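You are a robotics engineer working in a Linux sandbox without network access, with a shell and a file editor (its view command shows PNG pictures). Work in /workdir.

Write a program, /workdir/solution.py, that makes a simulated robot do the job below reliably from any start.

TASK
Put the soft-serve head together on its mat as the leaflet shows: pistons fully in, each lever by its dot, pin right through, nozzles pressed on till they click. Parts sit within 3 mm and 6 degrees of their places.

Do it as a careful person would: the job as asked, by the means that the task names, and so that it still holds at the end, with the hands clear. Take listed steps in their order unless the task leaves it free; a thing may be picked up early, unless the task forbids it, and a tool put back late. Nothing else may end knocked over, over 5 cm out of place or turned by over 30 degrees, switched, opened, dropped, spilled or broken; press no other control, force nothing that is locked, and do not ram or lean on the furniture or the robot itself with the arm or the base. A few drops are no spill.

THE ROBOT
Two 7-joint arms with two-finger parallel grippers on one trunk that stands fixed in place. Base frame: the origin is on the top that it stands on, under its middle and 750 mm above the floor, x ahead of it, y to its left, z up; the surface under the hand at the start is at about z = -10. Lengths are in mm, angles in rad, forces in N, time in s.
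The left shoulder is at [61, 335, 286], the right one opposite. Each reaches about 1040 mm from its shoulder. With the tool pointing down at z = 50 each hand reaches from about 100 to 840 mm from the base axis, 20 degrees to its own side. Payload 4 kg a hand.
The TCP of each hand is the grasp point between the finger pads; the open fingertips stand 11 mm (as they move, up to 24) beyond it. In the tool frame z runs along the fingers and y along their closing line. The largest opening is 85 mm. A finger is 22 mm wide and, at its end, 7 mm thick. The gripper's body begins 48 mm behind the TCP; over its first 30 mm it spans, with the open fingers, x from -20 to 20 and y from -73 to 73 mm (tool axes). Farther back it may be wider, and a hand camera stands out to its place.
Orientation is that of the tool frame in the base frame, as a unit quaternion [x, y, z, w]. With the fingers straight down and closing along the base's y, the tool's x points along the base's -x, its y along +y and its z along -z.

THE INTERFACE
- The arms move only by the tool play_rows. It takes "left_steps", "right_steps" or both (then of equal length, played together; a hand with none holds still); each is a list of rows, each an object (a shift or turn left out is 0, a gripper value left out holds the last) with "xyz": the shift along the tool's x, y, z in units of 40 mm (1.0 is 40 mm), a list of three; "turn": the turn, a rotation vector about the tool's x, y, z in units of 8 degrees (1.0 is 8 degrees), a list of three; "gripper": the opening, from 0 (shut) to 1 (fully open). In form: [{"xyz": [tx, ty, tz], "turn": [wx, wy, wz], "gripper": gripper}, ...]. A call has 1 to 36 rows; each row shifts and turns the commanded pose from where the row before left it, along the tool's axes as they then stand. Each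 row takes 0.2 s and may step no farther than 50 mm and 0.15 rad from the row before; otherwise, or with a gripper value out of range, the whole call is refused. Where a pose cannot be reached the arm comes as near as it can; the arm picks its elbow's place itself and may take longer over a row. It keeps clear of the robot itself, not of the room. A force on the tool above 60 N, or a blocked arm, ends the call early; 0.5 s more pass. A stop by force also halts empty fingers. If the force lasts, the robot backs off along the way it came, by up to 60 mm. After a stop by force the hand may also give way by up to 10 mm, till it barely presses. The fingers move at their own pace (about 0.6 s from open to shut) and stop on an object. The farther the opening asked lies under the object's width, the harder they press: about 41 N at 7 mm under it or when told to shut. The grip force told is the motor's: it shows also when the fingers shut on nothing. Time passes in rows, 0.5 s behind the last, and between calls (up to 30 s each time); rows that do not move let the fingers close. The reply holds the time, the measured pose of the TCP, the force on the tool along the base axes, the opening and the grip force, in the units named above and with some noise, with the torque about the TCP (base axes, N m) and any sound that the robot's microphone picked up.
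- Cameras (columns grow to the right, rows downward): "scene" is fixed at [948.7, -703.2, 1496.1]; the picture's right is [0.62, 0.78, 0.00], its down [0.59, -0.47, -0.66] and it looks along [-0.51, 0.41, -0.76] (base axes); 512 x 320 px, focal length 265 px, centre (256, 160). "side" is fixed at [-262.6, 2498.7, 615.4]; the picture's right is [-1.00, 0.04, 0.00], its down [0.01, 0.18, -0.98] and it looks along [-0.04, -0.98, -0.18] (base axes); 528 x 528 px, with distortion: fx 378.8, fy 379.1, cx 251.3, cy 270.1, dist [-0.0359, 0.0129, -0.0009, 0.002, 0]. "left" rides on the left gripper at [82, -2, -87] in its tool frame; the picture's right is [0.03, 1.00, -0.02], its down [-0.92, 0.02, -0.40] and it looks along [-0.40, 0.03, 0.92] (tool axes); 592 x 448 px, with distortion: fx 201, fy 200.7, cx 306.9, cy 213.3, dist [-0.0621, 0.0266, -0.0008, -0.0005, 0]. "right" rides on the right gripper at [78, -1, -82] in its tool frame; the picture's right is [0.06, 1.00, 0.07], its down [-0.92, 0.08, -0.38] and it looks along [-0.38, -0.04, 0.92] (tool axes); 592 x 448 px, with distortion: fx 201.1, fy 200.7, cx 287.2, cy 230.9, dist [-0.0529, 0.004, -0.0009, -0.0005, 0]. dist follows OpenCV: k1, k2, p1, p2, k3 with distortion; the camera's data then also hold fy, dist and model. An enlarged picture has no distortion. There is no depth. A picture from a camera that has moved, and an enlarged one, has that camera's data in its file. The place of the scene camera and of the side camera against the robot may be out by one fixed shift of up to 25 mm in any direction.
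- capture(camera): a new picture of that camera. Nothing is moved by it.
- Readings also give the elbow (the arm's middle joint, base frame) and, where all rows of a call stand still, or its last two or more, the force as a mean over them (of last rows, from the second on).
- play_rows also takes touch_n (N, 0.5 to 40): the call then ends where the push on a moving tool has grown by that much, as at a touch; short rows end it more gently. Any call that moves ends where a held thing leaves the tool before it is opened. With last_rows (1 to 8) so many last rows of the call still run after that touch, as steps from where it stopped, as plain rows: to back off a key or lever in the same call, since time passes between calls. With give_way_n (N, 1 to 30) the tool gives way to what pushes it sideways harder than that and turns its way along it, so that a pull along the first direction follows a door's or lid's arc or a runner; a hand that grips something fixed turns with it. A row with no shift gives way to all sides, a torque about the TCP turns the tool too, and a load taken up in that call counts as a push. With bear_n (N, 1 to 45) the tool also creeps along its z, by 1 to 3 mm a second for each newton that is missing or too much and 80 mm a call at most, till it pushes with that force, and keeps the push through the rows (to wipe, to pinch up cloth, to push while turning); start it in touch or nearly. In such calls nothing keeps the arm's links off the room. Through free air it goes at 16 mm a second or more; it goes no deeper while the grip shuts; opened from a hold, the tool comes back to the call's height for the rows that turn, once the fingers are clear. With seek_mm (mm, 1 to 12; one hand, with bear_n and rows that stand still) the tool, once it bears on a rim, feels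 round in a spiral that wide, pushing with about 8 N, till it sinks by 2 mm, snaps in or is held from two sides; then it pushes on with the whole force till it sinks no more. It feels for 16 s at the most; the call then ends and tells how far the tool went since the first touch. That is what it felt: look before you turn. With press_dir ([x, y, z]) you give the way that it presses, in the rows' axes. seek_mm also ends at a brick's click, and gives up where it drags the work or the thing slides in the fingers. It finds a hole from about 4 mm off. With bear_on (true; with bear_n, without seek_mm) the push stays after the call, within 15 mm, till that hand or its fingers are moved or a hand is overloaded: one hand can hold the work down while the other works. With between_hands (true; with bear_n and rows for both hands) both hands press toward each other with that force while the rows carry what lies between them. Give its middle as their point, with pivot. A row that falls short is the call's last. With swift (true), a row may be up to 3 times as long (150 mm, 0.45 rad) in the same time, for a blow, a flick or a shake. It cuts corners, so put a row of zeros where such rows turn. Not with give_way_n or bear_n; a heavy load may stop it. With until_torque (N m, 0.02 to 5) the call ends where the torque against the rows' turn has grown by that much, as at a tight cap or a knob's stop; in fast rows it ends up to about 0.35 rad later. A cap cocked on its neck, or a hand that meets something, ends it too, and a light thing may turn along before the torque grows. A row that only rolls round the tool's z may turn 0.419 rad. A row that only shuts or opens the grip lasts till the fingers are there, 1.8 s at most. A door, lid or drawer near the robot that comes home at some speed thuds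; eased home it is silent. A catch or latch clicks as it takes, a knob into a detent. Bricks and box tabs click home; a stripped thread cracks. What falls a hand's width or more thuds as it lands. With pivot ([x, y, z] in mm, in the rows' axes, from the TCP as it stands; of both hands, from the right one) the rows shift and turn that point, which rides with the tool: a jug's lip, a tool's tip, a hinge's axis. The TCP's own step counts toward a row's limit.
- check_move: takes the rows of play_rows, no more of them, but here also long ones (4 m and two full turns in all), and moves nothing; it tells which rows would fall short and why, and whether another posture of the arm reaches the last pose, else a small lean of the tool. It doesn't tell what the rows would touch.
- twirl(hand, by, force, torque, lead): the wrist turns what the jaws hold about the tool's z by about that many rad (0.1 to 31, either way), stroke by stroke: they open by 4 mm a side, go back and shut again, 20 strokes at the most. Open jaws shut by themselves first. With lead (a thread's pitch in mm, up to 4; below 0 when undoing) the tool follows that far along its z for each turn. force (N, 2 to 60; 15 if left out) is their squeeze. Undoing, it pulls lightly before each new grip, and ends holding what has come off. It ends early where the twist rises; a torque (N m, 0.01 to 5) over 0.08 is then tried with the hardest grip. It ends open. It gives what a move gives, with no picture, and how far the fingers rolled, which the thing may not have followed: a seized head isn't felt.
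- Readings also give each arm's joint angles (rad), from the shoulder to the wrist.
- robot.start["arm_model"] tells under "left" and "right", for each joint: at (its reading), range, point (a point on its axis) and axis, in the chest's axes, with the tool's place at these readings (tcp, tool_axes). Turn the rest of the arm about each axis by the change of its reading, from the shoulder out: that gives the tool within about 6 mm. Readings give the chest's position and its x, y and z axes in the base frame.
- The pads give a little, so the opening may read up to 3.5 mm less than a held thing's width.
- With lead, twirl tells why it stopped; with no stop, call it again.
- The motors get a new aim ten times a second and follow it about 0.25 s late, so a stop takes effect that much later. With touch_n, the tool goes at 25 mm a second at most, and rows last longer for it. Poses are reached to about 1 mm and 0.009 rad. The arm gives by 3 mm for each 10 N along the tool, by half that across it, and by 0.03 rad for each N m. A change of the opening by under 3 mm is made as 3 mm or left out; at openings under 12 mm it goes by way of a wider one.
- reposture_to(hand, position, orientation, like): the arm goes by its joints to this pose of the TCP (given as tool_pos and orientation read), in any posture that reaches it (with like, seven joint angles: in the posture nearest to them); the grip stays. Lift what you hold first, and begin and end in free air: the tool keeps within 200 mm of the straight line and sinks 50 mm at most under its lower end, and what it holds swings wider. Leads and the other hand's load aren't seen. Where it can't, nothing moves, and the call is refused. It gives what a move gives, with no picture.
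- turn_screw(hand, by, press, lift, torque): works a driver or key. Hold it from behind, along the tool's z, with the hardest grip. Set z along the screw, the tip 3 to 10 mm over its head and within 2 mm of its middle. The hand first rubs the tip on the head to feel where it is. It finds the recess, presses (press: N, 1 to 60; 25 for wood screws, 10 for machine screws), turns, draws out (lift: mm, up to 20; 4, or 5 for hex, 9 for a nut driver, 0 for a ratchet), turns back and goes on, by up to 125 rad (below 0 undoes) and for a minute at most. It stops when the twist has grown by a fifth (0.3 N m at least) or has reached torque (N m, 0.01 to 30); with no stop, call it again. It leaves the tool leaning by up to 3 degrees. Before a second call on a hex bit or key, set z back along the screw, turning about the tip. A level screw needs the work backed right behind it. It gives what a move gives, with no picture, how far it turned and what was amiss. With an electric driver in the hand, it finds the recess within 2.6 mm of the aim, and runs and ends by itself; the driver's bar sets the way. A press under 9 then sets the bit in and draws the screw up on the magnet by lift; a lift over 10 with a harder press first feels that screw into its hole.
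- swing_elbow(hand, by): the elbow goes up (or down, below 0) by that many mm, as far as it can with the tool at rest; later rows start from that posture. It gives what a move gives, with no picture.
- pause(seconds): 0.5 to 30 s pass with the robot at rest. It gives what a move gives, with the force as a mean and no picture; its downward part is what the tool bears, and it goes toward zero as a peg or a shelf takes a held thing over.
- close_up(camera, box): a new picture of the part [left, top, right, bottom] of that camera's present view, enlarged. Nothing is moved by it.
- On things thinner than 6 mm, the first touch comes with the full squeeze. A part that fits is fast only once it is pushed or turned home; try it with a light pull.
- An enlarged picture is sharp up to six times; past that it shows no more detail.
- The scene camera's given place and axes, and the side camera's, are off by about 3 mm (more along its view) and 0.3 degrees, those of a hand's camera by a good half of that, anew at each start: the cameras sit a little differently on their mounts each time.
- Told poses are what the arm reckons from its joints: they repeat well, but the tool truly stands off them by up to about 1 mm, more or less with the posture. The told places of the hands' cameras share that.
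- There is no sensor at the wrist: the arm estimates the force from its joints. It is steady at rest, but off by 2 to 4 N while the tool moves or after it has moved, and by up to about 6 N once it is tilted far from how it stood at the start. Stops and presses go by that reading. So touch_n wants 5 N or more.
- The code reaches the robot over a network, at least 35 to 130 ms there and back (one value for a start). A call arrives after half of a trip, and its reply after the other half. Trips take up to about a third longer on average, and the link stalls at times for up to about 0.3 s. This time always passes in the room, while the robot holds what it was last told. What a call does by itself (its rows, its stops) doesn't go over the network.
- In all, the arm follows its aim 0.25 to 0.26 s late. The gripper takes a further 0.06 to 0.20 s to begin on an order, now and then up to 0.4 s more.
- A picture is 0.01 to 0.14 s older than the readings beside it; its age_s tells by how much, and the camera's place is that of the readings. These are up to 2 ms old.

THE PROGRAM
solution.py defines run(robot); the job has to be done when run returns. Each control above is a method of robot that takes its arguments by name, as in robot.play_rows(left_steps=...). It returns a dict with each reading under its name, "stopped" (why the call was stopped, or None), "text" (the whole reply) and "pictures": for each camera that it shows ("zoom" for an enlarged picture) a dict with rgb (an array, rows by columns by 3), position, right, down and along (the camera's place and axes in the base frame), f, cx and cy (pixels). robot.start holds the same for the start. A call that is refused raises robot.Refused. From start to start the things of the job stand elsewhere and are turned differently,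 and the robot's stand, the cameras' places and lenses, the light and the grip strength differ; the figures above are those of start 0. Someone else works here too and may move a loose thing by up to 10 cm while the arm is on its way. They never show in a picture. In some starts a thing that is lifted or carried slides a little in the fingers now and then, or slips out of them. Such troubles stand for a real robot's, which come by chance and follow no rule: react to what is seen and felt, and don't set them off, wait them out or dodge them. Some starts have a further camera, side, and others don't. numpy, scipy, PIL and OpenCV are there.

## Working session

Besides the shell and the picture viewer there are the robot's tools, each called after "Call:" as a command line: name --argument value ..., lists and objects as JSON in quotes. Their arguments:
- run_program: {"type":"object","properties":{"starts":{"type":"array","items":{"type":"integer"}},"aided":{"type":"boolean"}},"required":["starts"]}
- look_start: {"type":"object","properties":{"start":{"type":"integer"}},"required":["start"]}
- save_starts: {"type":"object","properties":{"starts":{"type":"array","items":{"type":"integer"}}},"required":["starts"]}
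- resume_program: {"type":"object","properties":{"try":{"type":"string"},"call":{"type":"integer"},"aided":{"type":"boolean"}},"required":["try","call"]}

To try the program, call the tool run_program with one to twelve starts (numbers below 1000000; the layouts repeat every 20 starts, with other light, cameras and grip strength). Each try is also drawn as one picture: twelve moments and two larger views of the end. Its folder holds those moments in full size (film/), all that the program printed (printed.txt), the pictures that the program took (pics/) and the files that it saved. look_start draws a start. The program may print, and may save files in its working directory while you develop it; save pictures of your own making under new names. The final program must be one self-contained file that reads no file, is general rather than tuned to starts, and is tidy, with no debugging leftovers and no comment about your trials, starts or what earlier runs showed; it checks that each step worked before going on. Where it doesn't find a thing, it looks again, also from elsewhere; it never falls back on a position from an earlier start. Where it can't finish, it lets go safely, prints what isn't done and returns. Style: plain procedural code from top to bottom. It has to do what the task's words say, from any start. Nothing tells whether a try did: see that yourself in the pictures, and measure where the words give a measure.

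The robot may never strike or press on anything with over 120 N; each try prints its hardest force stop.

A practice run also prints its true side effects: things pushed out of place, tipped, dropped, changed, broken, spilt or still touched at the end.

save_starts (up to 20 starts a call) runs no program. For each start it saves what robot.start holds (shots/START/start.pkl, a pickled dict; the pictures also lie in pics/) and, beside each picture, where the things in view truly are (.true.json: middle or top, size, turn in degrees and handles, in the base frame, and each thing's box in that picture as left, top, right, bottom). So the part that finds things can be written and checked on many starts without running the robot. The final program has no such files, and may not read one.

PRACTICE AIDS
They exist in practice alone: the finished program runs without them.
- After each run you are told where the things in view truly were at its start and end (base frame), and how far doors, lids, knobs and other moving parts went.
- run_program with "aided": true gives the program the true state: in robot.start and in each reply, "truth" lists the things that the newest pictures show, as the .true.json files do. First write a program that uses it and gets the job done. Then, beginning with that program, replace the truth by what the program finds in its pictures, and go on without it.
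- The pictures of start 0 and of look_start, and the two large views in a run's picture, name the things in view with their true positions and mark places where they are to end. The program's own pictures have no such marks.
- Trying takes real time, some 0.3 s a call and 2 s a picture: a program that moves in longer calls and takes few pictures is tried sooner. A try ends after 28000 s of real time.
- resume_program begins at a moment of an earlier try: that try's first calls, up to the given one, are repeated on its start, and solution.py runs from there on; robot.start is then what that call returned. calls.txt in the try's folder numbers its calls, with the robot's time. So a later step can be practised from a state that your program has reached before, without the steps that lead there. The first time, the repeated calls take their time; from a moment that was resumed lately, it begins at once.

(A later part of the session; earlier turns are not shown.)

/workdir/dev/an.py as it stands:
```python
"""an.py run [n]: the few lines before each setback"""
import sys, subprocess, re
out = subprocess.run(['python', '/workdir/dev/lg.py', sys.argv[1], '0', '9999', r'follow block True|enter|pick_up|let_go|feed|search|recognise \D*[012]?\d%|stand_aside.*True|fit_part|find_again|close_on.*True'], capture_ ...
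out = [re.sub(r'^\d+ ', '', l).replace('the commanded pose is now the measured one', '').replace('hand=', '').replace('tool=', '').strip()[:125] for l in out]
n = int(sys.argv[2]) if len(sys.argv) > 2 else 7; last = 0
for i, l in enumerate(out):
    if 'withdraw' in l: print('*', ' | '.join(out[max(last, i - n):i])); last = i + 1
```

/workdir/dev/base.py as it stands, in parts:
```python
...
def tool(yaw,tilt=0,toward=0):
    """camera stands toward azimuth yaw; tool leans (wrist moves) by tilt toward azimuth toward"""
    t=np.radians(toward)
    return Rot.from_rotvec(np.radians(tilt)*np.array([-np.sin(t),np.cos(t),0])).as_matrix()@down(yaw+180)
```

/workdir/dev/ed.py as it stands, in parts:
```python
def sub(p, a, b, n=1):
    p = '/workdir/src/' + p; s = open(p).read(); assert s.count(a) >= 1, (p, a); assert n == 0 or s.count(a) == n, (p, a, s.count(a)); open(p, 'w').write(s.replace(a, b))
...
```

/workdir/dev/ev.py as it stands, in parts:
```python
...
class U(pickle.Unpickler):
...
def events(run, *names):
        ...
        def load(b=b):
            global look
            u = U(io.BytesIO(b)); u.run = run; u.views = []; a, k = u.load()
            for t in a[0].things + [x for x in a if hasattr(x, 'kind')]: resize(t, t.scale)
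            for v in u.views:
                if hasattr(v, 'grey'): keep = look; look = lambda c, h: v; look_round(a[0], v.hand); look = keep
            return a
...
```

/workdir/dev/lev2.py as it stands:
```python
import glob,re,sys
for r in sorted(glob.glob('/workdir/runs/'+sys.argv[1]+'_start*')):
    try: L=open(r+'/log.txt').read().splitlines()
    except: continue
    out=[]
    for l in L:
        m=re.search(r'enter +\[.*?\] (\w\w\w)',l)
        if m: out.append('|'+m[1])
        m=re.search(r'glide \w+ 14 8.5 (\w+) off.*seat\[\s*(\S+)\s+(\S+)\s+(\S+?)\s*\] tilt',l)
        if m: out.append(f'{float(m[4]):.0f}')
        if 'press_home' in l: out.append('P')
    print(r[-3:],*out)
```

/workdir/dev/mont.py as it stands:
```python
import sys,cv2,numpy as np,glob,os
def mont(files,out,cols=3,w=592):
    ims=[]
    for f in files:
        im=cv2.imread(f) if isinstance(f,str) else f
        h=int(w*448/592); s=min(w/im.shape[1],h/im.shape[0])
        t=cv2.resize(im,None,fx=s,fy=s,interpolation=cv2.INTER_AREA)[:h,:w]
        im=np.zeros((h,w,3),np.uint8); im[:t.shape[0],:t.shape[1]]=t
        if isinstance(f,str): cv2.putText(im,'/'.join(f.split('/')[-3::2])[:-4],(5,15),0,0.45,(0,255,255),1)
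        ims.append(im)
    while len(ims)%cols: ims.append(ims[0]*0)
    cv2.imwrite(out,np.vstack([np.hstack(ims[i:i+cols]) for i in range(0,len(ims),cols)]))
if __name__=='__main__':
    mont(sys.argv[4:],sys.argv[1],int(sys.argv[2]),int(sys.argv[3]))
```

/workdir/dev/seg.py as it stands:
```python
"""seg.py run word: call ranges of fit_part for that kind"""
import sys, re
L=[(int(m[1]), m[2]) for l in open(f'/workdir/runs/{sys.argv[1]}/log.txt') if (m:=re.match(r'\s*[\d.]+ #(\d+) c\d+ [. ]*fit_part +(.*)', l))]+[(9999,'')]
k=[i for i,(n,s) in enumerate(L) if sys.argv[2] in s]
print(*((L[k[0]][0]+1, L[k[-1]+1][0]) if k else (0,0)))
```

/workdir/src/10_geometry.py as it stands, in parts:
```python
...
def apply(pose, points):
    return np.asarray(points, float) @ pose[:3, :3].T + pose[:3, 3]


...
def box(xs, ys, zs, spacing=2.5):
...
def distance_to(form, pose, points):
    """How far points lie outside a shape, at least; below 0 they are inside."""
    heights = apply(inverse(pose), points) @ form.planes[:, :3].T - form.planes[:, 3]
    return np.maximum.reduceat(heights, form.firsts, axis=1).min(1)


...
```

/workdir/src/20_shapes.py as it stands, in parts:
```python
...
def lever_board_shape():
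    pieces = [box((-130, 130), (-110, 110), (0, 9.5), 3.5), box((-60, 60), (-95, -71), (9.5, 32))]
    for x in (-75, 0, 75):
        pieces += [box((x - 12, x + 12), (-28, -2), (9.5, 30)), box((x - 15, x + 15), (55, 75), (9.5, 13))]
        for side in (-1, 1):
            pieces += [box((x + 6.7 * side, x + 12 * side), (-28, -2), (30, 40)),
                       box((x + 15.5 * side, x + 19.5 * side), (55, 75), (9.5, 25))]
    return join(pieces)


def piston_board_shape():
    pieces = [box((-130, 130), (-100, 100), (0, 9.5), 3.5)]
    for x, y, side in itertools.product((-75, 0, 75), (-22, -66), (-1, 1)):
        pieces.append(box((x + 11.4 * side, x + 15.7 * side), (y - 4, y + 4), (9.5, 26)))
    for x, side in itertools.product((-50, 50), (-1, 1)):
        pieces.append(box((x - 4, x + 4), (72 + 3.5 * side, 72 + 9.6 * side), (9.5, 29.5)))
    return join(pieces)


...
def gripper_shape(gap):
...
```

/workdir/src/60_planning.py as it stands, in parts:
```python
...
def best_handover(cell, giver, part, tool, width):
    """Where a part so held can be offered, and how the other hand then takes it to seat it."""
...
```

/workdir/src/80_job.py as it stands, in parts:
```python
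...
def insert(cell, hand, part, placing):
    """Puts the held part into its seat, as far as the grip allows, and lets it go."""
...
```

```bash
cd /workdir && python dev/seg.py 027_start146 nozzle; awk '/fit_part +nozzle/{k++} k==3' runs/027_start146/log.txt | grep -v 'follow nozzle' | sed 's/^ *[0-9.]* //; s/ c[0-9]* [. ]*/ /' | cut -c1-190 | head -42
```

```text
163 331
#272 fit_part  nozzle 
#272 pick_up  nozzle 
#272 best_pick  nozzle -> {hand=right tool=<[15.6 -9.  14. ] z[-0.87  0.5  -0.  ] x[ 0. -0. -1.]> width=27.96 opening=43.96}
#279 glide right 25 10 True off [-0.51  0.46 -0.43] F [1.33 1.16 2.4 ] oth [ 0.26 -1.31  1.1 ] [ 610.3 -286.4   37.3]
#280 close_on  right nozzle -> True
#280 grab right 27.6
#281 pick_up -> right
#282 insert  right nozzle {rolls=[<[0. 0. 0.] z[0. 0. 1.] x[-0.5   0.87  0.  ]>] short=0.00} 
#283 stand_aside  left -> True
#285 follow block True 0.84 [285] 1 moved [-0.19 -0.51  0.37] 0.1deg err[ 0.7  -0.72 -0.92] 
#285 brace  left nozzle [<[ 626.6 -127.5   67.4] z[ 0.   -0.05 -1.  ] x[-0.03  1.   -0.05]> <[ 626.  -106.3   42.4] z[ 0.   -0.05 -1.  ] x[-0.03  1.   -0.05]> <[ 625.9 -103.9   92.3] z[ 0.  
#285 best_push  left <[623.4  -0.2  24.9] z[-0.03  1.   -0.  ] x[-0.  0.  1.]> -> <[622.8  22.8  38.5] z[ 0.02 -0.57 -0.82] x[-0.02  0.82 -0.57]>
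#288 follow block True 0.73 [288] 1 moved [-0.35  0.47  0.48] 0.1deg err[ 0.35 -0.25 -0.8 ] 
#290 enter  [right] nozzle {rolls=[<[0. 0. 0.] z[0. 0. 1.] x[-0.5   0.87  0.  ]>] short=0.00} 
#290 aim  [right] nozzle {rolls=[<[0. 0. 0.] z[0. 0. 1.] x[-0.5   0.87  0.  ]>] short=0.00} 
#291 follow block True 0.86 [291] 1 moved [ 0.43 -0.44  0.29] 0.1deg err[ 0.78 -0.69 -1.  ] 
#293 follow block True 0.87 [293] 1 moved [-0.06 -0.1   0.33] 0.1deg err[ 0.71 -0.8  -0.95] 
#295 glide right 14 8.5 True off [ 1.23 -6.34 -0.1 ] F [ 0.53 -6.42  3.  ] oth [1.24 1.47 1.8 ] seat[ 1.31 -0.21  6.49] tilt[-0.45  0.49]
#295 press  {'right': array([-0.03,  1.  , -0.  ]), 'left': array([ 0.03, -1.  ,  0.  ])} 40 10.49 [-1.   1.6  1.1] 
#296 glide right 16 True off [ 1.47 -9.35 -0.2 ] F [-0.96 -9.98  3.7 ] oth [-1.04  9.93  2.6 ] seat[ 1.47 -0.35  5.64] tilt[-0.37  0.65]
#297 glide right 16 True off [  1.3  -12.27  -0.8 ] F [ -0.95 -13.28   2.7 ] oth [-2.14 17.36  3.7 ] seat[ 1.28 -1.03  4.74] tilt[-0.54  0.97]
#298 glide right 16 True off [  1.44 -17.16  -1.1 ] F [ -2.3  -18.95   3.9 ] oth [-3.38 23.4   4.6 ] seat[ 1.42 -1.43  4.16] tilt[-0.7   1.38]
#299 glide right 16 True off [  1.89 -21.89  -1.7 ] F [ -2.94 -24.33   5.3 ] oth [-3.67 27.71  6.3 ] seat[ 1.88 -2.1   3.08] tilt[-1.03  1.7 ]
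#300 glide right 16 True off [  2.46 -26.41  -2.  ] F [ -3.66 -28.71   4.8 ] oth [-2.67 31.28  6.4 ] seat[ 2.49 -2.49  1.22] tilt[-1.18  2.11]
#301 glide right 16 True off [  2.84 -31.13  -2.4 ] F [ -5.54 -35.37   6.4 ] oth [-4.05 36.12  7.7 ] seat[ 2.9  -2.97 -1.07] tilt[-1.59  2.44]
#302 glide right 16 True off [  4.78 -36.49  -2.2 ] F [ -4.91 -38.18   5.3 ] oth [-3.5  37.81  7.6 ] seat[ 4.8  -2.81 -1.67] tilt[-1.34  2.59]
#303 TEXT play_rows stopped in row 2 (right hand): the arm was blocked; the commanded pose is now the measured one
#303 glide right 16 False off [  5.79 -39.65  -2.2 ] F [-1.83 -1.15  1.8 ] oth [0.05 2.   1.6 ] seat[ 5.77 -2.86 -1.67] tilt[-1.1   2.84]
#304 glide right 50 True off [ 2.01 -2.19 -2.5 ] F [ 2.85 -1.98 -2.4 ] oth [3.16 2.32 0.9 ] seat[ 2.07 -2.56 -0.26] tilt[-0.29  0.24]
#304 press -> False
#304 let_go  right 39.60 
#309 follow block True 0.69 [309] 1 moved [3.2  1.62 0.28] 2.0deg err[ 0.91 -1.18 -1.01] 
#309 press_home  nozzle 
#309 best_push  right <[ 628.4 -120.5   24.4] z[-0.01 -1.    0.  ] x[ 1.   -0.01  0.  ]> -> <[ 622.5 -134.8   46.2] z[ 0.26  0.14 -0.96] x[-0.03  0.99  0.13]>
#311 brace  left nozzle [<[ 609.6 -147.6   94. ] z[ 0.26  0.14 -0.96] x[-0.03  0.99  0.13]> <[ 622.5 -134.8   46.2] z[ 0.26  0.14 -0.96] x[-0.03  0.99  0.13]> <[ 622.6 -129.2   46.2] z[ 0.26
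#311 best_push  left <[628.9  -0.3  24.8] z[ 0.01  1.   -0.  ] x[0. 0. 1.]> -> <[624.2  18.4  43.2] z[ 0.24 -0.34 -0.91] x[ 0.1   0.94 -0.33]>
#314 follow block True 0.65 [314] 1 moved [-0.36  0.1   0.18] 0.1deg err[ 0.55 -1.08 -1.1 ] 
#317 follow block True 0.79 [317] 1 moved [ 0.49 -0.14  0.48] 0.0deg err[ 1.04 -1.22 -0.81] 
#319 glide right 16 9 True off [ 0.94 -3.7  -0.46] F [-0.28 -3.5   3.4 ] oth [ 1.31 -1.29 -1.5 ] [ 624.6 -128.5   45.9]
#319 press  {'right': array([ 0.01,  1.  , -0.  ]), 'left': array([-0.01, -1.  ,  0.  ])} 53 9.00 [-0.1  1.4  1.5] 
#320 glide right 16 True off [ 0.93 -8.19 -0.46] F [-0.83 -9.61  4.6 ] oth [-0.55  6.6  -0.4 ] [ 624.6 -128.2   45.9]
#321 glide right 16 True off [  1.12 -13.09  -0.66] F [ -2.9  -13.62   5.8 ] oth [-2.2  13.78  1.1 ] [ 624.8 -128.    45.7]
```

```bash
cd /workdir && python dev/lg.py 027_start155 $(python dev/seg.py 027_start155 lever) 'follow block True|enter|pick_up|let_go|feed|search|recognise \D*[012]?\d%|stand_aside.*True|find_again|close_on.*True|withdraw' | cut -c1-150 | head -90
```

```text
537 #327 f brown lever 0.60 g9 err[-1.9 1.1 -3.2] 
    -244.5/-0/y-1
542 #331 grab right 16.8
543 #333 f brown lever 0.57 g1 moved [-0.8 -0.4 1.3] 1.2deg err[-1.9 1 -1.2] 
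543 #333 hand_over right brown lever 
543 #333 fit_part brown lever 
543 #334 f brown lever 0.60 g1 moved [0 -0.3 0] 0.6deg err[-2 0.6 -1.2] 
543 #334 hand_over right brown lever 
543 #334 lay_down right brown lever 
    0.0/-0/z-1
564 #340 LOSE the brown lever was laid down
564 #340 fit_part brown lever 
582 #349 recognise brown lever 45% [346, 349] <[474 -332.4 2.6] z[1 0 0] x[0 -0.1 1]> err[-0.6 -0.8 -2.1]
582 #349 best_pick brown lever -> {hand=right tool=<[21.5 0 52.2] z[-1 0 0] x[0 0 1]> width=16.8 opening=32.8}
594 #352 f brown lever 0.57 g9 err[-1.6 -1.1 -2.2] 
    -236.0/0/y-2
599 #356 grab right 16.8
600 #358 f brown lever 0.56 g1 moved [-0.3 -0.8 0.6] 0.7deg err[-1.6 -1.1 -1.4] 
600 #358 hand_over right brown lever 
600 #358 fit_part brown lever 
600 #359 f brown lever 0.54 g1 moved [0 0 -0.2] 0.8deg err[-1.6 -1.1 -1.5] 
600 #359 hand_over right brown lever 
600 #359 lay_down right brown lever 
    0.0/-0/y1
622 #365 LOSE the brown lever was laid down
622 #365 fit_part brown lever 
633 #374 recognise brown lever 42% [371, 374] <[472.7 -412.4 3.6] z[1 0 0] x[0 -0.1 1]> err[-0.9 0 -1.2]
633 #374 best_pick brown lever -> {hand=right tool=<[18.6 6.9 5.8] z[-1 0 0] x[0 0 1]> width=37.2 opening=53.2}
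644 #377 f brown lever 0.60 g9 err[-1.1 -0.2 -1.6] 
    -329.3/-1/y-1
649 #381 grab right 37.6
650 #383 f brown lever 0.59 g1 moved [0.2 0.1 0.3] 1.6deg err[-0.8 -0.3 -0.9] 
650 #383 hand_over right brown lever 
669 #388 f brown lever 0.51 g1 moved [-0.9 -0.8 0.3] 1.7deg err[-0.7 -1.3 -1] 
669 #388 f brown lever NO 0.55 g833 err[-0.7 -1.3 -1] 
    183.9/-0/y-1
674 #391 grab left 16
676 #393 hand_over -> left
676 #394 f brown lever 0.47 g1 moved [0.5 0 0.2] 1.1deg err[0.4 -1.4 -1.4] 
676 #394 f brown lever NO 0.52 g833 err[0.4 -1.4 -1.4] 
676 #394 insert  left brown lever 
700 #398 f brown lever 0.49 g1 moved [0.1 -0.3 -0.1] 0.9deg err[-1.2 0.8 -1.8] seat[-0.5 -1.4 55] tilt[0.3 0.1] roll-0.6
700 #398 f brown lever NO 0.48 g833 err[-1.2 0.8 -1.8] seat[-0.5 -1.4 55] tilt[0.3 0.1] roll-0.6
707 #402 f brown lever 0.42 g1 moved [0.2 0.2 0.5] 0.4deg err[-0.6 0.9 -1] seat[0.2 -1.2 55.7] tilt[0.4 -0.4] roll-0.4
707 #402 f brown lever NO 0.46 g833 err[-0.6 0.9 -1] seat[0.2 -1.2 55.7] tilt[0.4 -0.4] roll-0.4
713 #405 f brown lever 0.43 g1 moved [-0.2 -0.8 0.2] 0.2deg err[-0.9 0.1 -1.4] seat[-0.1 -0.1 23.3] tilt[-0.3 0] roll0.3
713 #405 f brown lever NO 0.46 g833 err[-0.9 0.1 -1.4] seat[-0.1 -0.1 23.3] tilt[-0.3 0] roll0.3
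    0.5/0/z-1
720 #407 press  
    -0.0/2/z3 -0.0/2/z3 -0.0/3/z5 -0.0/0/y1
723 #411 press -> False
725 #415 f brown lever 0.41 g1 moved [-0.5 0.2 -0.3] 0.4deg err[-1.1 0.6 -1] seat[-0.6 0.2 -0.3] tilt[0.2 -0.3] roll0.2
725 #415 f brown lever NO 0.41 g14 err[-1.1 0.6 -1] seat[-0.6 0.2 -0.3] tilt[0.2 -0.3] roll0.2
725 #415 fit_part yellow lever 
725 #415 best_pick yellow lever -> {hand=right tool=<[-21.5 0 65.1] z[1 0 0] x[0 0 1]> width=16.8 opening=32.8}
732 #418 f yellow lever 0.66 g9 err[-1.3 0.2 -1.5] 
    640.4/-1/x-2
736 #422 grab right 16.8
738 #424 f yellow lever 0.57 g1 moved [-0.4 -0.2 0.5] 0.3deg err[-1.4 0.1 -1] 
738 #424 hand_over right yellow lever 
764 #430 f yellow lever 0.59 g1 moved [-2 -1.2 0.9] 1.6deg err[-0.9 -1.2 -0.3] 
    155.5/-0/y-2
768 #433 grab left 37.1
771 #435 hand_over -> left
771 #436 f yellow lever 0.56 g1 moved [0.4 -0.4 0.1] 1.9deg err[-0.4 -1.7 0.5] 
771 #436 insert  left yellow lever 
784 #440 f yellow lever 0.41 g1 moved [-0.3 -0.1 -0.4] 0.4deg err[-1.9 -0.1 -1.2] seat[0.4 0.3 54] tilt[0.1 -0.3] roll0
784 #440 f yellow lever NO 0.36 g833 err[-1.9 -0.1 -1.2] seat[0.4 0.3 54] tilt[0.1 -0.3] roll0
792 #444 f yellow lever 0.46 g1 moved [1.2 -0.3 0.7] 1.8deg err[-1 -0.1 -0.6] seat[2.1 0.6 54.6] tilt[-1.2 -0.2] roll1.1
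792 #444 f yellow lever NO 0.47 g833 err[-1 -0.1 -0.6] seat[2.1 0.6 54.6] tilt[-1.2 -0.2] roll1.1
796 #447 f yellow lever 0.48 g1 moved [-0.5 0.4 0] 1.4deg err[-1 0 0] seat[-0.4 -0.5 23.1] tilt[0.4 1] roll1
796 #447 f yellow lever NO 0.48 g833 err[-1 0 0] seat[-0.4 -0.5 23.1] tilt[0.4 1] roll1
    !19.4/1/x1
802 #449 dab_in left yellow lever 
    15.2/0/x2 0.1/0/z3
806 #452 press  
    0.0/1/z5 0.1/0/z3
808 #454 press -> False
810 #458 f yellow lever 0.53 g1 moved [0.1 -0.2 -0.1] 0.3deg err[-0.4 -0.2 -0.5] seat[0.2 -0.2 -0.1] tilt[-0.2 0.1] roll0.1
810 #458 f yellow lever NO 0.53 g14 err[-0.4 -0.2 -0.5] seat[0.2 -0.2 -0.1] tilt[-0.2 0.1] roll0.1
810 #458 fit_part pink lever 
810 #458 best_pick pink lever -> {hand=right tool=<[18.5 0 52.2] z[-1 0 0] x[0 0 -1]> width=16.8 opening=32.8}
817 #461 f pink lever 0.64 g9 err[-0.5 0.2 -1.1] 
    470.3/-0/x1
821 #465 grab right 16.3
823 #467 f pink lever 0.53 g1 moved [0 -0.6 -1] 2deg err[-0.1 -0.2 -1.8] 
823 #467 hand_over right pink lever 
831 #468 fit_part pink lever 
831 #469 f pink lever 0.52 g1 moved [0 -0.1 0.1] 0.5deg err[0 -0.3 -2.2] 
831 #469 hand_over right pink lever 
```

```bash
cd /workdir && python dev/lev2.py 027; for s in 141 149 151; do echo == $s; python dev/an.py 027_start$s 4 | cut -c1-500; done; grep -c dab_in runs/027*/log.txt | tr '\n' ' '; echo; grep -h 'press_home ' runs/027*/log.txt | awk '{print $NF}' | sort | uniq -c; grep -h 'TEXT\|REFUSED' runs/027*/log.txt | sed 's/.*TEXT//; s/.*REFUSED/REFUSED/; s/[0-9.]\+/N/g' | cut -c1-110 | sort | uniq -c | sort -rn | head -20
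```

```text
140 |pis 53 53 42 1 |pis 55 42 1 |pis 50 42 0 |noz 5 |noz 5 |noz 5 |sto -0 |sto 13 4 |bro -0 |yel 0 |pin -0 |pin 125 80 57 P
141 |pis 43 39 -0 |pis 45 39 3 |pis 39 1 |noz 5 |noz 3 |noz 6 |sto 16 -1 |sto 15 1 |bro -0 |yel 18 1 |pin -1 |pin 121 81 P P P
145 |pis 61 44 1 |pis 62 44 -0 |pis 45 -0 |noz 9 |noz 8 |noz 6 |sto 10 -0 |sto 16 10 10 3 3 |bro -0 |yel -0 |pin 0 |pin 133 88 P
146 |pis 39 0 |pis 40 -0 |pis 39 -1 |noz 8 P |noz 5 P |noz 6 P |sto 3 2 2 1 1 |sto 0 |bro -0 |yel -0 |pin -0 |pin 122 103 P P
147 |pis 61 45 1 |pis 60 45 0 |pis 60 44 1 |noz 4 |noz 3 |noz 3 |sto -0 |sto 14 1 |bro -0 |yel 0 |pin 20 0 |pin 133 110 P P P
148 |pis 43 -0 |pis 44 0 |pis 43 -0 |noz 4 |noz 4 |noz 4 |sto 3 |sto 14 13 13 12 -0 |bro 0 |yel -0 |pin 18 -1 |pin 129 84 57 P
149 |pis 46 2 |pis 47 3 |pis 46 2 |noz 4 |noz 15 8 |noz 4 |sto 2 1 |sto 13 6 5 -0 |bro -0 |yel 0 |pin -0 |pin 137 92 P
150 |pis 44 0 |pis 44 0 |pis 44 1 |noz 11 9 |noz 4 |noz 4 |sto 0 |sto 15 13 12 -0 |bro 19 0 |yel -0 |pin 0 |pin 133 88 P
151 |pis 42 0 |pis 42 0 |pis 48 42 0 |noz 6 |noz 6 |noz 5 |sto 14 -1 |sto 1 |bro 0 |yel 0 |pin 20 0 |pin 127 85 P
152 |pis 46 -0 |pis 46 1 |pis 60 47 3 |noz 5 |noz 5 |noz 5 |sto 3 0 |sto 3 3 -0 |bro 0 |yel 20 0 |pin 0 |pin 137 112 P
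155 |pis 43 0 |pis 43 0 |pis 43 0 |noz 8 |noz 4 |noz 4 |sto 12 -0 |sto 11 8 1 |bro 0 |yel 19 0 |pin 20 0 |pin 130 84 59 P
158 |pis 48 2 |pis 48 2 |pis 48 4 |noz 5 |noz 7 |noz 7 |sto 15 13 1 |sto 19 16 14 0 |bro -0 |yel 21 -0 |pin 21 1 |pin 142 117 P
== 141
* #66 f piston 0.69 g1 moved [0.3 -0.1 -0.7] 0.6deg err[0.2 0.3 -0.7] | #66 insert  left piston | #68 TEXT reposture_to heard: thud / stopped (left hand): the held thing left the tool; | #68 LOSE the piston slipped out of the fingers
* #291 f stopper NO 0.55 g833 err[2.4 1.1 -1.7] | #291 insert  right stopper | #292 TEXT reposture_to stopped (right hand): the held thing left the tool; | #292 LOSE the stopper slipped out of the fingers
* #301 recognise stopper 60% [298, 301] <[544.2 -211.5 10.9] z[0.1 -1 -0.1] x[-0.1 -0.1 1]> err[0.5 -0.4 -0.5] | #301 best_pick stopper -> {right <[21.5 0 7.4] z[-1 0 0] x[0 0 -1]> width=8.8 opening=24.8} | #304 f stopper NO 0.04 g9 err[-51.5 26.6 1.5] | #304 LOSE the stopper is no longer where it lay
== 149
* #307 f stopper NO 0.63 g14 err[-0.3 -0.3 -0.3] seat[0.2 0.3 -0.3] tilt[0.3 -0.3] | #307 best_pick stopper -> {right <[0 0 55.5] z[0 0 -1] x[0.7 -0.7 0]> width=16.5 opening=25.5} | #310 f stopper NO 0.40 g9 err[3.6 3 1.3] | #310 LOSE the stopper is no longer where it lay
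* #319 recognise stopper 30% [316, 319] <[654 -358 18.6] z[0 -0.4 0.9] x[-0.5 0.8 0.3]> err[5.7 3.3 12.4] | #319 best_pick stopper -> {right <[0 0 50.5] z[0 0 -1] x[0.3 1 0]> width=16.5 opening=32.5} | #322 f stopper NO 0.18 g9 err[5.7 3.3 12.4] | #322 LOSE the stopper is no longer where it lay
== 151
* #198 press -> True | #203 best_pick nozzle -> {right <[22.9 0 14.5] z[-1 0 0] x[0 0 -1]> width=29.1 opening=45.1} | #206 f nozzle NO 0.28 g9 err[-28 33.5 2.8] | #206 LOSE the nozzle is no longer where it lay
* #286 f stopper 0.63 g1 moved [0.3 -0.3 -0.3] 6.2deg err[1.9 1 -2.6] | #286 insert  right stopper | #287 TEXT reposture_to heard: thud / stopped (right hand): the held thing left the tool; | #287 LOSE the stopper slipped out of the fingers
runs/027_start140/log.txt:0 runs/027_start141/log.txt:1 runs/027_start145/log.txt:0 runs/027_start146/log.txt:0 runs/027_start147/log.txt:1 runs/027_start148/log.txt:1 runs/027_start149/log.txt:0 runs/027_start150/log.txt:1 runs/027_start151/log.txt:1 runs/027_start152/log.txt:1 runs/027_start155/log.txt:2 runs/027_start158/log.txt:2 
      3 nozzle
     17 pin
     36  play_rows heard: snap
     34  play_rows stopped in row N (right hand): the force on the tool changed by as much as was asked; the commanded
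     24  play_rows stopped in row N (left hand): the force on the tool changed by as much as was asked; the commanded 
      3  play_rows stopped in row N (right hand): the arm was blocked; the commanded pose is now the measured one
      2 REFUSED reposture_to it found no way there; nothing moved (array([-N,  N, -N,  N, -N,  N,  N]), array([ N,  N,
      2 REFUSED reposture_to it found no way there; nothing moved (array([-N,  N,  N,  N, -N,  N, -N]), array([ N,  N,
      2 REFUSED reposture_to it found no way there; nothing moved (array([-N,  N,  N,  N, -N,  N , -N]), array([ N,  N
      2 REFUSED reposture_to it found no way there; nothing moved (array([ N,  N, -N,  N, -N,  N,  N]), array([ N,  N,
      2 REFUSED reposture_to it found no way there; nothing moved (array([ N ,  N , -N,  N ,  N,  N,  N ]), array([ N,
      2  play_rows stopped in row N (left hand): the held thing left the tool; the commanded pose is now the measured 
      1 REFUSED reposture_to it found no way there; nothing moved (array([-N,  N,  N,  N, -N,  N, -N ]), array([ N,  N
      1 REFUSED reposture_to it found no way there; nothing moved (array([-N,  N,  N  ,  N,  N,  N,  N ]), array([ N, 
      1 REFUSED reposture_to it found no way there; nothing moved (array([-N,  N ,  N,  N, -N,  N, -N]), array([N, N, 
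      1 REFUSED reposture_to it found no way there; nothing moved (array([-N,  N ,  N,  N, -N,  N, -N]), array([ N,  N
      1 REFUSED reposture_to it found no way there; nothing moved (array([-N ,  N, -N,  N, -N,  N,  N]), array([ N ,  
      1 REFUSED reposture_to it found no way there; nothing moved (array([-N ,  N, -N,  N,  N ,  N,  N ]), array([ N ,
      1 REFUSED reposture_to it found no way there; nothing moved (array([-N ,  N,  N,  N,  N,  N,  N]), array([ N,  N
      1 REFUSED reposture_to it found no way there; nothing moved (array([ N,  N, -N,  N, -N,  N, -N]), array([ N,  N,
      1 REFUSED reposture_to it found no way there; nothing moved (array([ N,  N, -N,  N, -N,  N,  N]), array([ N,  N 
      1 REFUSED reposture_to it found no way there; nothing moved (array([ N,  N, -N,  N , -N,  N,  N]), array([ N,  N
```

```bash
cd /workdir && for s in 141 147; do python dev/lg.py 027_start$s $(python dev/seg.py 027_start$s 'pin ') 'follow block True|enter|pick_up|let_go|feed|search|stand_aside.*True|close_on.*True|withdraw|False|follow (piston|stopper)' | cut -c1-190 | sed -n '/press_home/,$p' | head -34; echo; done
```

```text
1029 #563 press_home pin 
1033 #565 brace  left pin [
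    79.5/-0/z2
1053 #574 press  
    654.1/4/x9 653.2/9/x18 654.6/1/x5
1060 #582 f pin 0.36 g1 moved [-0.1 -0.2 -0.2] 1.2deg err[0.9 0.9 -0.7] seat[0.8 1.1 -0.1] tilt[-0.8 -0.9]
1060 #582 f pin 0.44 g96 err[3.5 0.5 -1] seat[1.4 3.4 2.6] tilt[-1.2 -2.8]
1060 #582 fit_part pin 
1060 #582 press_home pin 
1064 #584 brace  left pin [
    661.5/0/x3
1079 #592 press  
    661.0/5/x9 660.5/10/x18 659.5/15/x26 658.3/19/x32 660.5/2/x6
1088 #602 f pin 0.64 g1 moved [-0.1 0 -0.2] 1.4deg err[0.3 0.5 -0.7] seat[-0.1 1.7 -0.1] tilt[0.1 -1.4]
1088 #602 f pin 0.68 g96 err[1.1 0.4 -1.1] seat[-0.1 4 1] tilt[0.1 -3.4]
1088 #602 fit_part pin 
1088 #602 press_home pin 
1090 #604 brace  left pin [
    661.4/1/x2
1097 #612 press  
    660.8/6/x11 659.9/11/x18 659.0/16/x26 657.7/21/x32 657.8/26/x34
1102 #618 TEXT play_rows stopped in row 2 (right hand): the arm was blocked; the commanded pose is now the measured one
    667.3/3/x7
1108 #624 f pin 0.65 g1 moved [0.1 -0.1 -0.2] 1.3deg err[0.7 0.1 -0.5] seat[-0.2 1.6 0.1] tilt[0.1 -1.3]
1108 #624 look_over list12 
1128 #633 f brown lever 0.48 g1 moved [0 0.3 -0.2] 0.9deg err[0.5 0.6 -0.3] seat[-0.1 0.1 -0.1] tilt[-0.1 0.5] roll-0.7
1128 #633 f yellow lever 0.57 g1 moved [-0.2 -0.3 0.2] 0.2deg err[0.1 0.3 0.1] seat[-0.1 -0.4 0.2] tilt[-0.2 0.1] roll0
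1128 #633 f pink lever 0.59 g1 moved [-0.3 -0.2 -0.1] 1.4deg err[-0.2 0.8 -0.1] seat[-0.1 -0.2 -0.1] tilt[-0.1 -0.2] roll1.4
1128 #633 f pin 0.49 g1 moved [-0.2 0.2 0.3] 0.6deg err[0.2 0.3 0.6] seat[-0.1 1.1 -0.2] tilt[0.2 -0.6]

850 #488 press_home pin 
859 #491 brace  left pin [
    -47.0/-0/y2
880 #500 press  
    631.7/5/x9 630.9/10/x16 632.1/1/x3
887 #508 f pin 0.47 g1 moved [-0.6 0.2 -0.3] 1.4deg err[-0.9 0.5 -0.1] seat[-0.4 1.8 -0.6] tilt[0.3 -1.4]
887 #508 look_over list12 
905 #516 f brown lever 0.44 g1 moved [-0.2 0.4 -0.2] 0.5deg err[0 -0.3 -0.8] seat[-0.2 0.1 -0.1] tilt[-0.1 0.5] roll-0.2
905 #516 f yellow lever 0.55 g1 moved [0.3 0.2 0.1] 0.1deg err[-0.4 0.4 -0.5] seat[0.3 0.2 0.1] tilt[-0.1 0.1] roll0
905 #516 f pink lever 0.53 g1 moved [0.3 0.8 -0.2] 1deg err[-0.1 0 -0.8] seat[0.2 1.3 -0.3] tilt[0.1 -0.9] roll0.5
905 #516 f pin 0.45 g1 moved [-0.2 0.1 0.5] 0.8deg err[-0.5 0.3 0.8] seat[-0.3 1.6 -0.2] tilt[0.3 -0.8]
905 #516 f pin 0.53 g103 err[116.3 -22.4 0.5] seat[1.7 -0.1 118.8] tilt[-0.8 0.1]
905 #516 fit_part pin 
905 #516 press_home pin 
914 #518 brace  left pin [
    -45.8/1/y1
936 #527 press  
    632.3/5/x7 632.4/11/x15 630.9/16/x23 629.8/21/x30 629.4/23/x32 632.4/3/x3
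946 #538 f pin 0.45 g1 moved [-0.6 0.2 -0.2] 1.2deg err[-0.7 0 0] seat[-0.3 1.5 -0.6] tilt[0.3 -1.2]
946 #538 look_over list12 
964 #546 f brown lever 0.43 g1 moved [-0.2 0.4 -0.2] 0.6deg err[0.1 0 -0.9] seat[-0.2 0.1 -0.1] tilt[-0.2 0.5] roll-0.2
964 #546 f yellow lever 0.54 g1 moved [0.2 0.1 0.1] 0.1deg err[-0.3 -0.3 -0.6] seat[0.2 0.1 0.1] tilt[-0.1 0.1] roll-0.1
964 #546 f pink lever 0.53 g1 moved [0.2 0.4 -0.2] 0.5deg err[-0.2 -0.1 -0.9] seat[0.1 0.4 -0.2] tilt[0.1 -0.1] roll0.4
964 #546 f pin 0.44 g1 moved [-0.2 0.1 0.5] 0.8deg err[-0.5 -0.5 0.7] seat[-0.4 1.6 -0.2] tilt[0.3 -0.8]
964 #546 f pin 0.50 g103 err[116.4 -23.1 0.4] seat[1.4 -0.1 118.8] tilt[-0.7 0.2]
964 #546 fit_part pin 
964 #546 press_home pin 
974 #548 brace  left pin [
    82.3/-0/z2
996 #557 press  
    632.3/5/x6 632.1/10/x15 631.1/16/x22 629.8/20/x29 628.7/25/x36 628.9/31/x40
1002 #564 TEXT play_rows stopped in row 2 (right hand): the arm was blocked; the commanded pose is now the measured one
    632.7/2/x4
1009 #570 f pin 0.46 g1 moved [-0.7 0.2 -0.3] 1.5deg err[-0.9 -0.1 -0.1] seat[0 1.9 -0.7] tilt[0.1 -1.5]
```

```bash
cd /workdir && cat > dev/t3.py <<'E'
import sys; sys.path.insert(0,'/workdir/dev')
import ev
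from ev import *
for run,ns in (('027_start155',(333,358,467)),('027_start147',(337,)),('027_start140',(195,))):
    es=events(run,'best_handover','best_pick')
    for n in ns:
        i=[k for k,e in enumerate(es) if e.n==n][0]
        for e in (es[i-1],es[i]):
            a=e.load()
            if e.name=='best_pick': print(run,e.n,'pick'); continue
            t=time.time(); r=best_handover(*a)
            print(run,e.n,a[1],a[3][:3,3],a[3][:3,2], r and (r.tool[:3,3], r.tool[:3,2], round(r.width,1)), round(time.time()-t,1))
            if r:
                gs=np.vstack([apply(a[3], gripper_shape(round(a[4]+s)).skin) for s in (0,14)])
                print('   room', [distance_to(gripper_shape(round(r.width+s)), r.tool, gs).min().round(1) for s in (0,18)])
E
python dev/t3.py
```

```text
027_start155 324 right [21.49  0.   65.06] [-1.  0. -0.] (array([-8.55,  6.9 , 27.63]), array([ 0.5 ,  0.  , -0.87]), np.float64(37.2)) 4.5
   room [np.float64(4.0), np.float64(4.6)]
027_start155 333 right [19.73 -1.54 65.26] [-1.    0.01  0.  ] None 6.2
027_start155 349 right [21.49  0.   52.24] [-1.  0. -0.] (array([-0.  , -9.19, 84.15]), array([ 0.  ,  0.71, -0.71]), np.float64(16.8)) 2.5
   room [np.float64(2.8), np.float64(3.3)]
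027_start155 358 right [20.9  -0.56 53.03] [-1.   -0.01 -0.  ] None 5.7
027_start155 458 right [18.49  0.   52.24] [-1.  0. -0.] (array([ 0.  ,  9.19, 84.15]), array([-0.  , -0.71, -0.71]), np.float64(16.8)) 2.4
   room [np.float64(2.8), np.float64(3.3)]
027_start155 467 right [18.77  1.02 53.09] [-1.   -0.02 -0.03] None 6.0
027_start147 327 right [-18.49   0.    53.14] [ 1. -0. -0.] (array([ 0.  ,  9.18, 85.26]), array([-0.  , -0.71, -0.71]), np.float64(17.0)) 2.0
   room [np.float64(2.9), np.float64(3.4)]
027_start147 337 right [-17.98  -0.53  53.44] [1.   0.02 0.01] None 4.9
027_start140 184 left [14.79  3.96 11.02] [-0.97 -0.26  0.  ] (array([-14.98,  -4.01,  23.32]), array([ 0.84,  0.22, -0.5 ]), np.float64(28.7)) 4.5
   room [np.float64(3.5), np.float64(12.5)]
027_start140 195 left [14.42  5.2  11.82] [-0.97 -0.26 -0.02] None 6.6
```

```bash
cd /workdir && python dev/mont.py v/a.jpg 3 620 runs/027_start147/o0515.jpg runs/027_start147/o0516.jpg runs/027_start141/o0582.jpg
```

```text
(no output)
```

View /workdir/v/a.jpg

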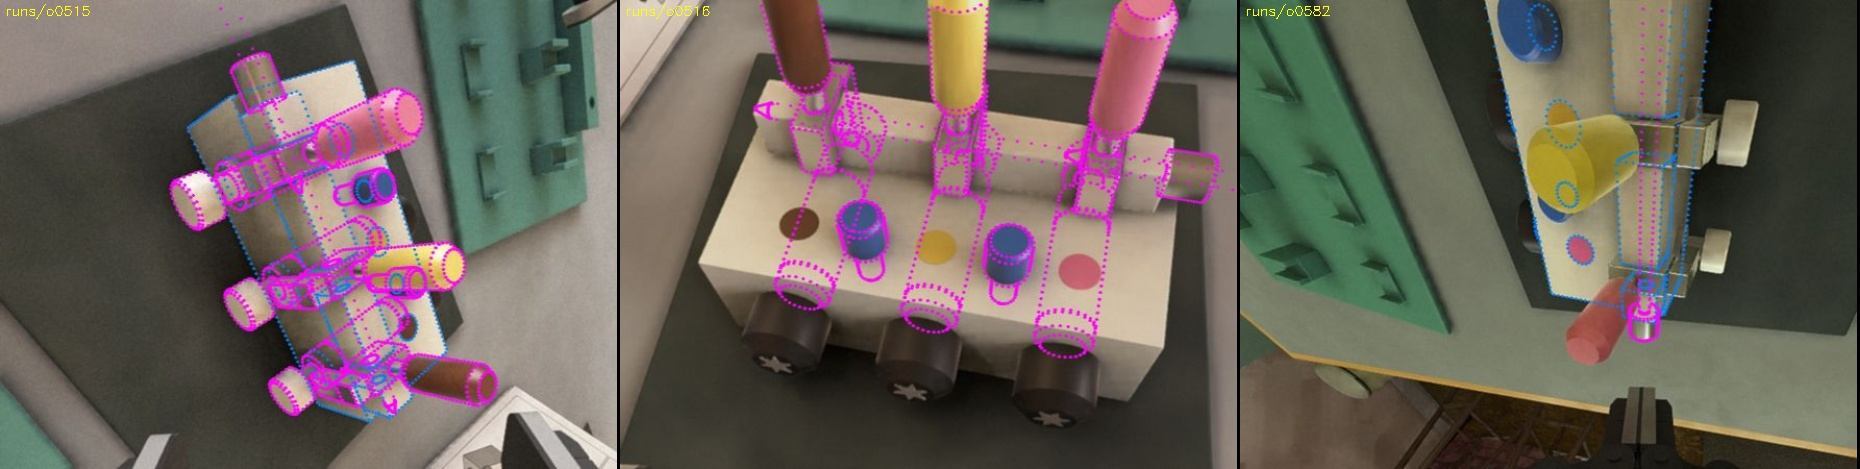

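```bash
cd /workdir && cp -r src /tmp/src_027 && cat dev/ed.py && python - <<'E'
exec(open('/workdir/dev/ed.py').read())
S='20_shapes'
import glob
def F(n): return n
sub(F('20_shapes'),"box((x - 15, x + 15), (55, 75), (9.5, 13))]","box((x - 15, x + 15), (58.5, 77.5), (9.5, 14))]")
sub(F('20_shapes'),"box((x + 15.5 * side, x + 19.5 * side), (55, 75), (9.5, 25))]","box((x + 15.5 * side, x + 18.5 * side), (58, 77.5), (9.5, 22.5))]")
sub(F('20_shapes'),"(-22, -66), (-1, 1))","(-24.5, -68.5), (-1, 1))")
E
```

```text
def sub(p, a, b, n=1):
    p = '/workdir/src/' + p; s = open(p).read(); assert s.count(a) >= 1, (p, a); assert n == 0 or s.count(a) == n, (p, a, s.count(a)); open(p, 'w').write(s.replace(a, b))
def redef(p, name, new):
    import re
    p = '/workdir/src/' + p; s = open(p).read(); a = s.index(f'def {name}(')
    m = re.search(r'\n\n\n(?=\S)|\n*\Z', s[a:]); b = a + m.start()
    open(p, 'w').write(s[:a] + new.strip('\n') + s[b:] if new else s[:a] + s[a + m.end():])Traceback (most recent call last):
  File "<stdin>", line 5, in <module>
  File "<string>", line 2, in sub
FileNotFoundError: [Errno 2] No such file or directory: '/workdir/src/20_shapes'
```

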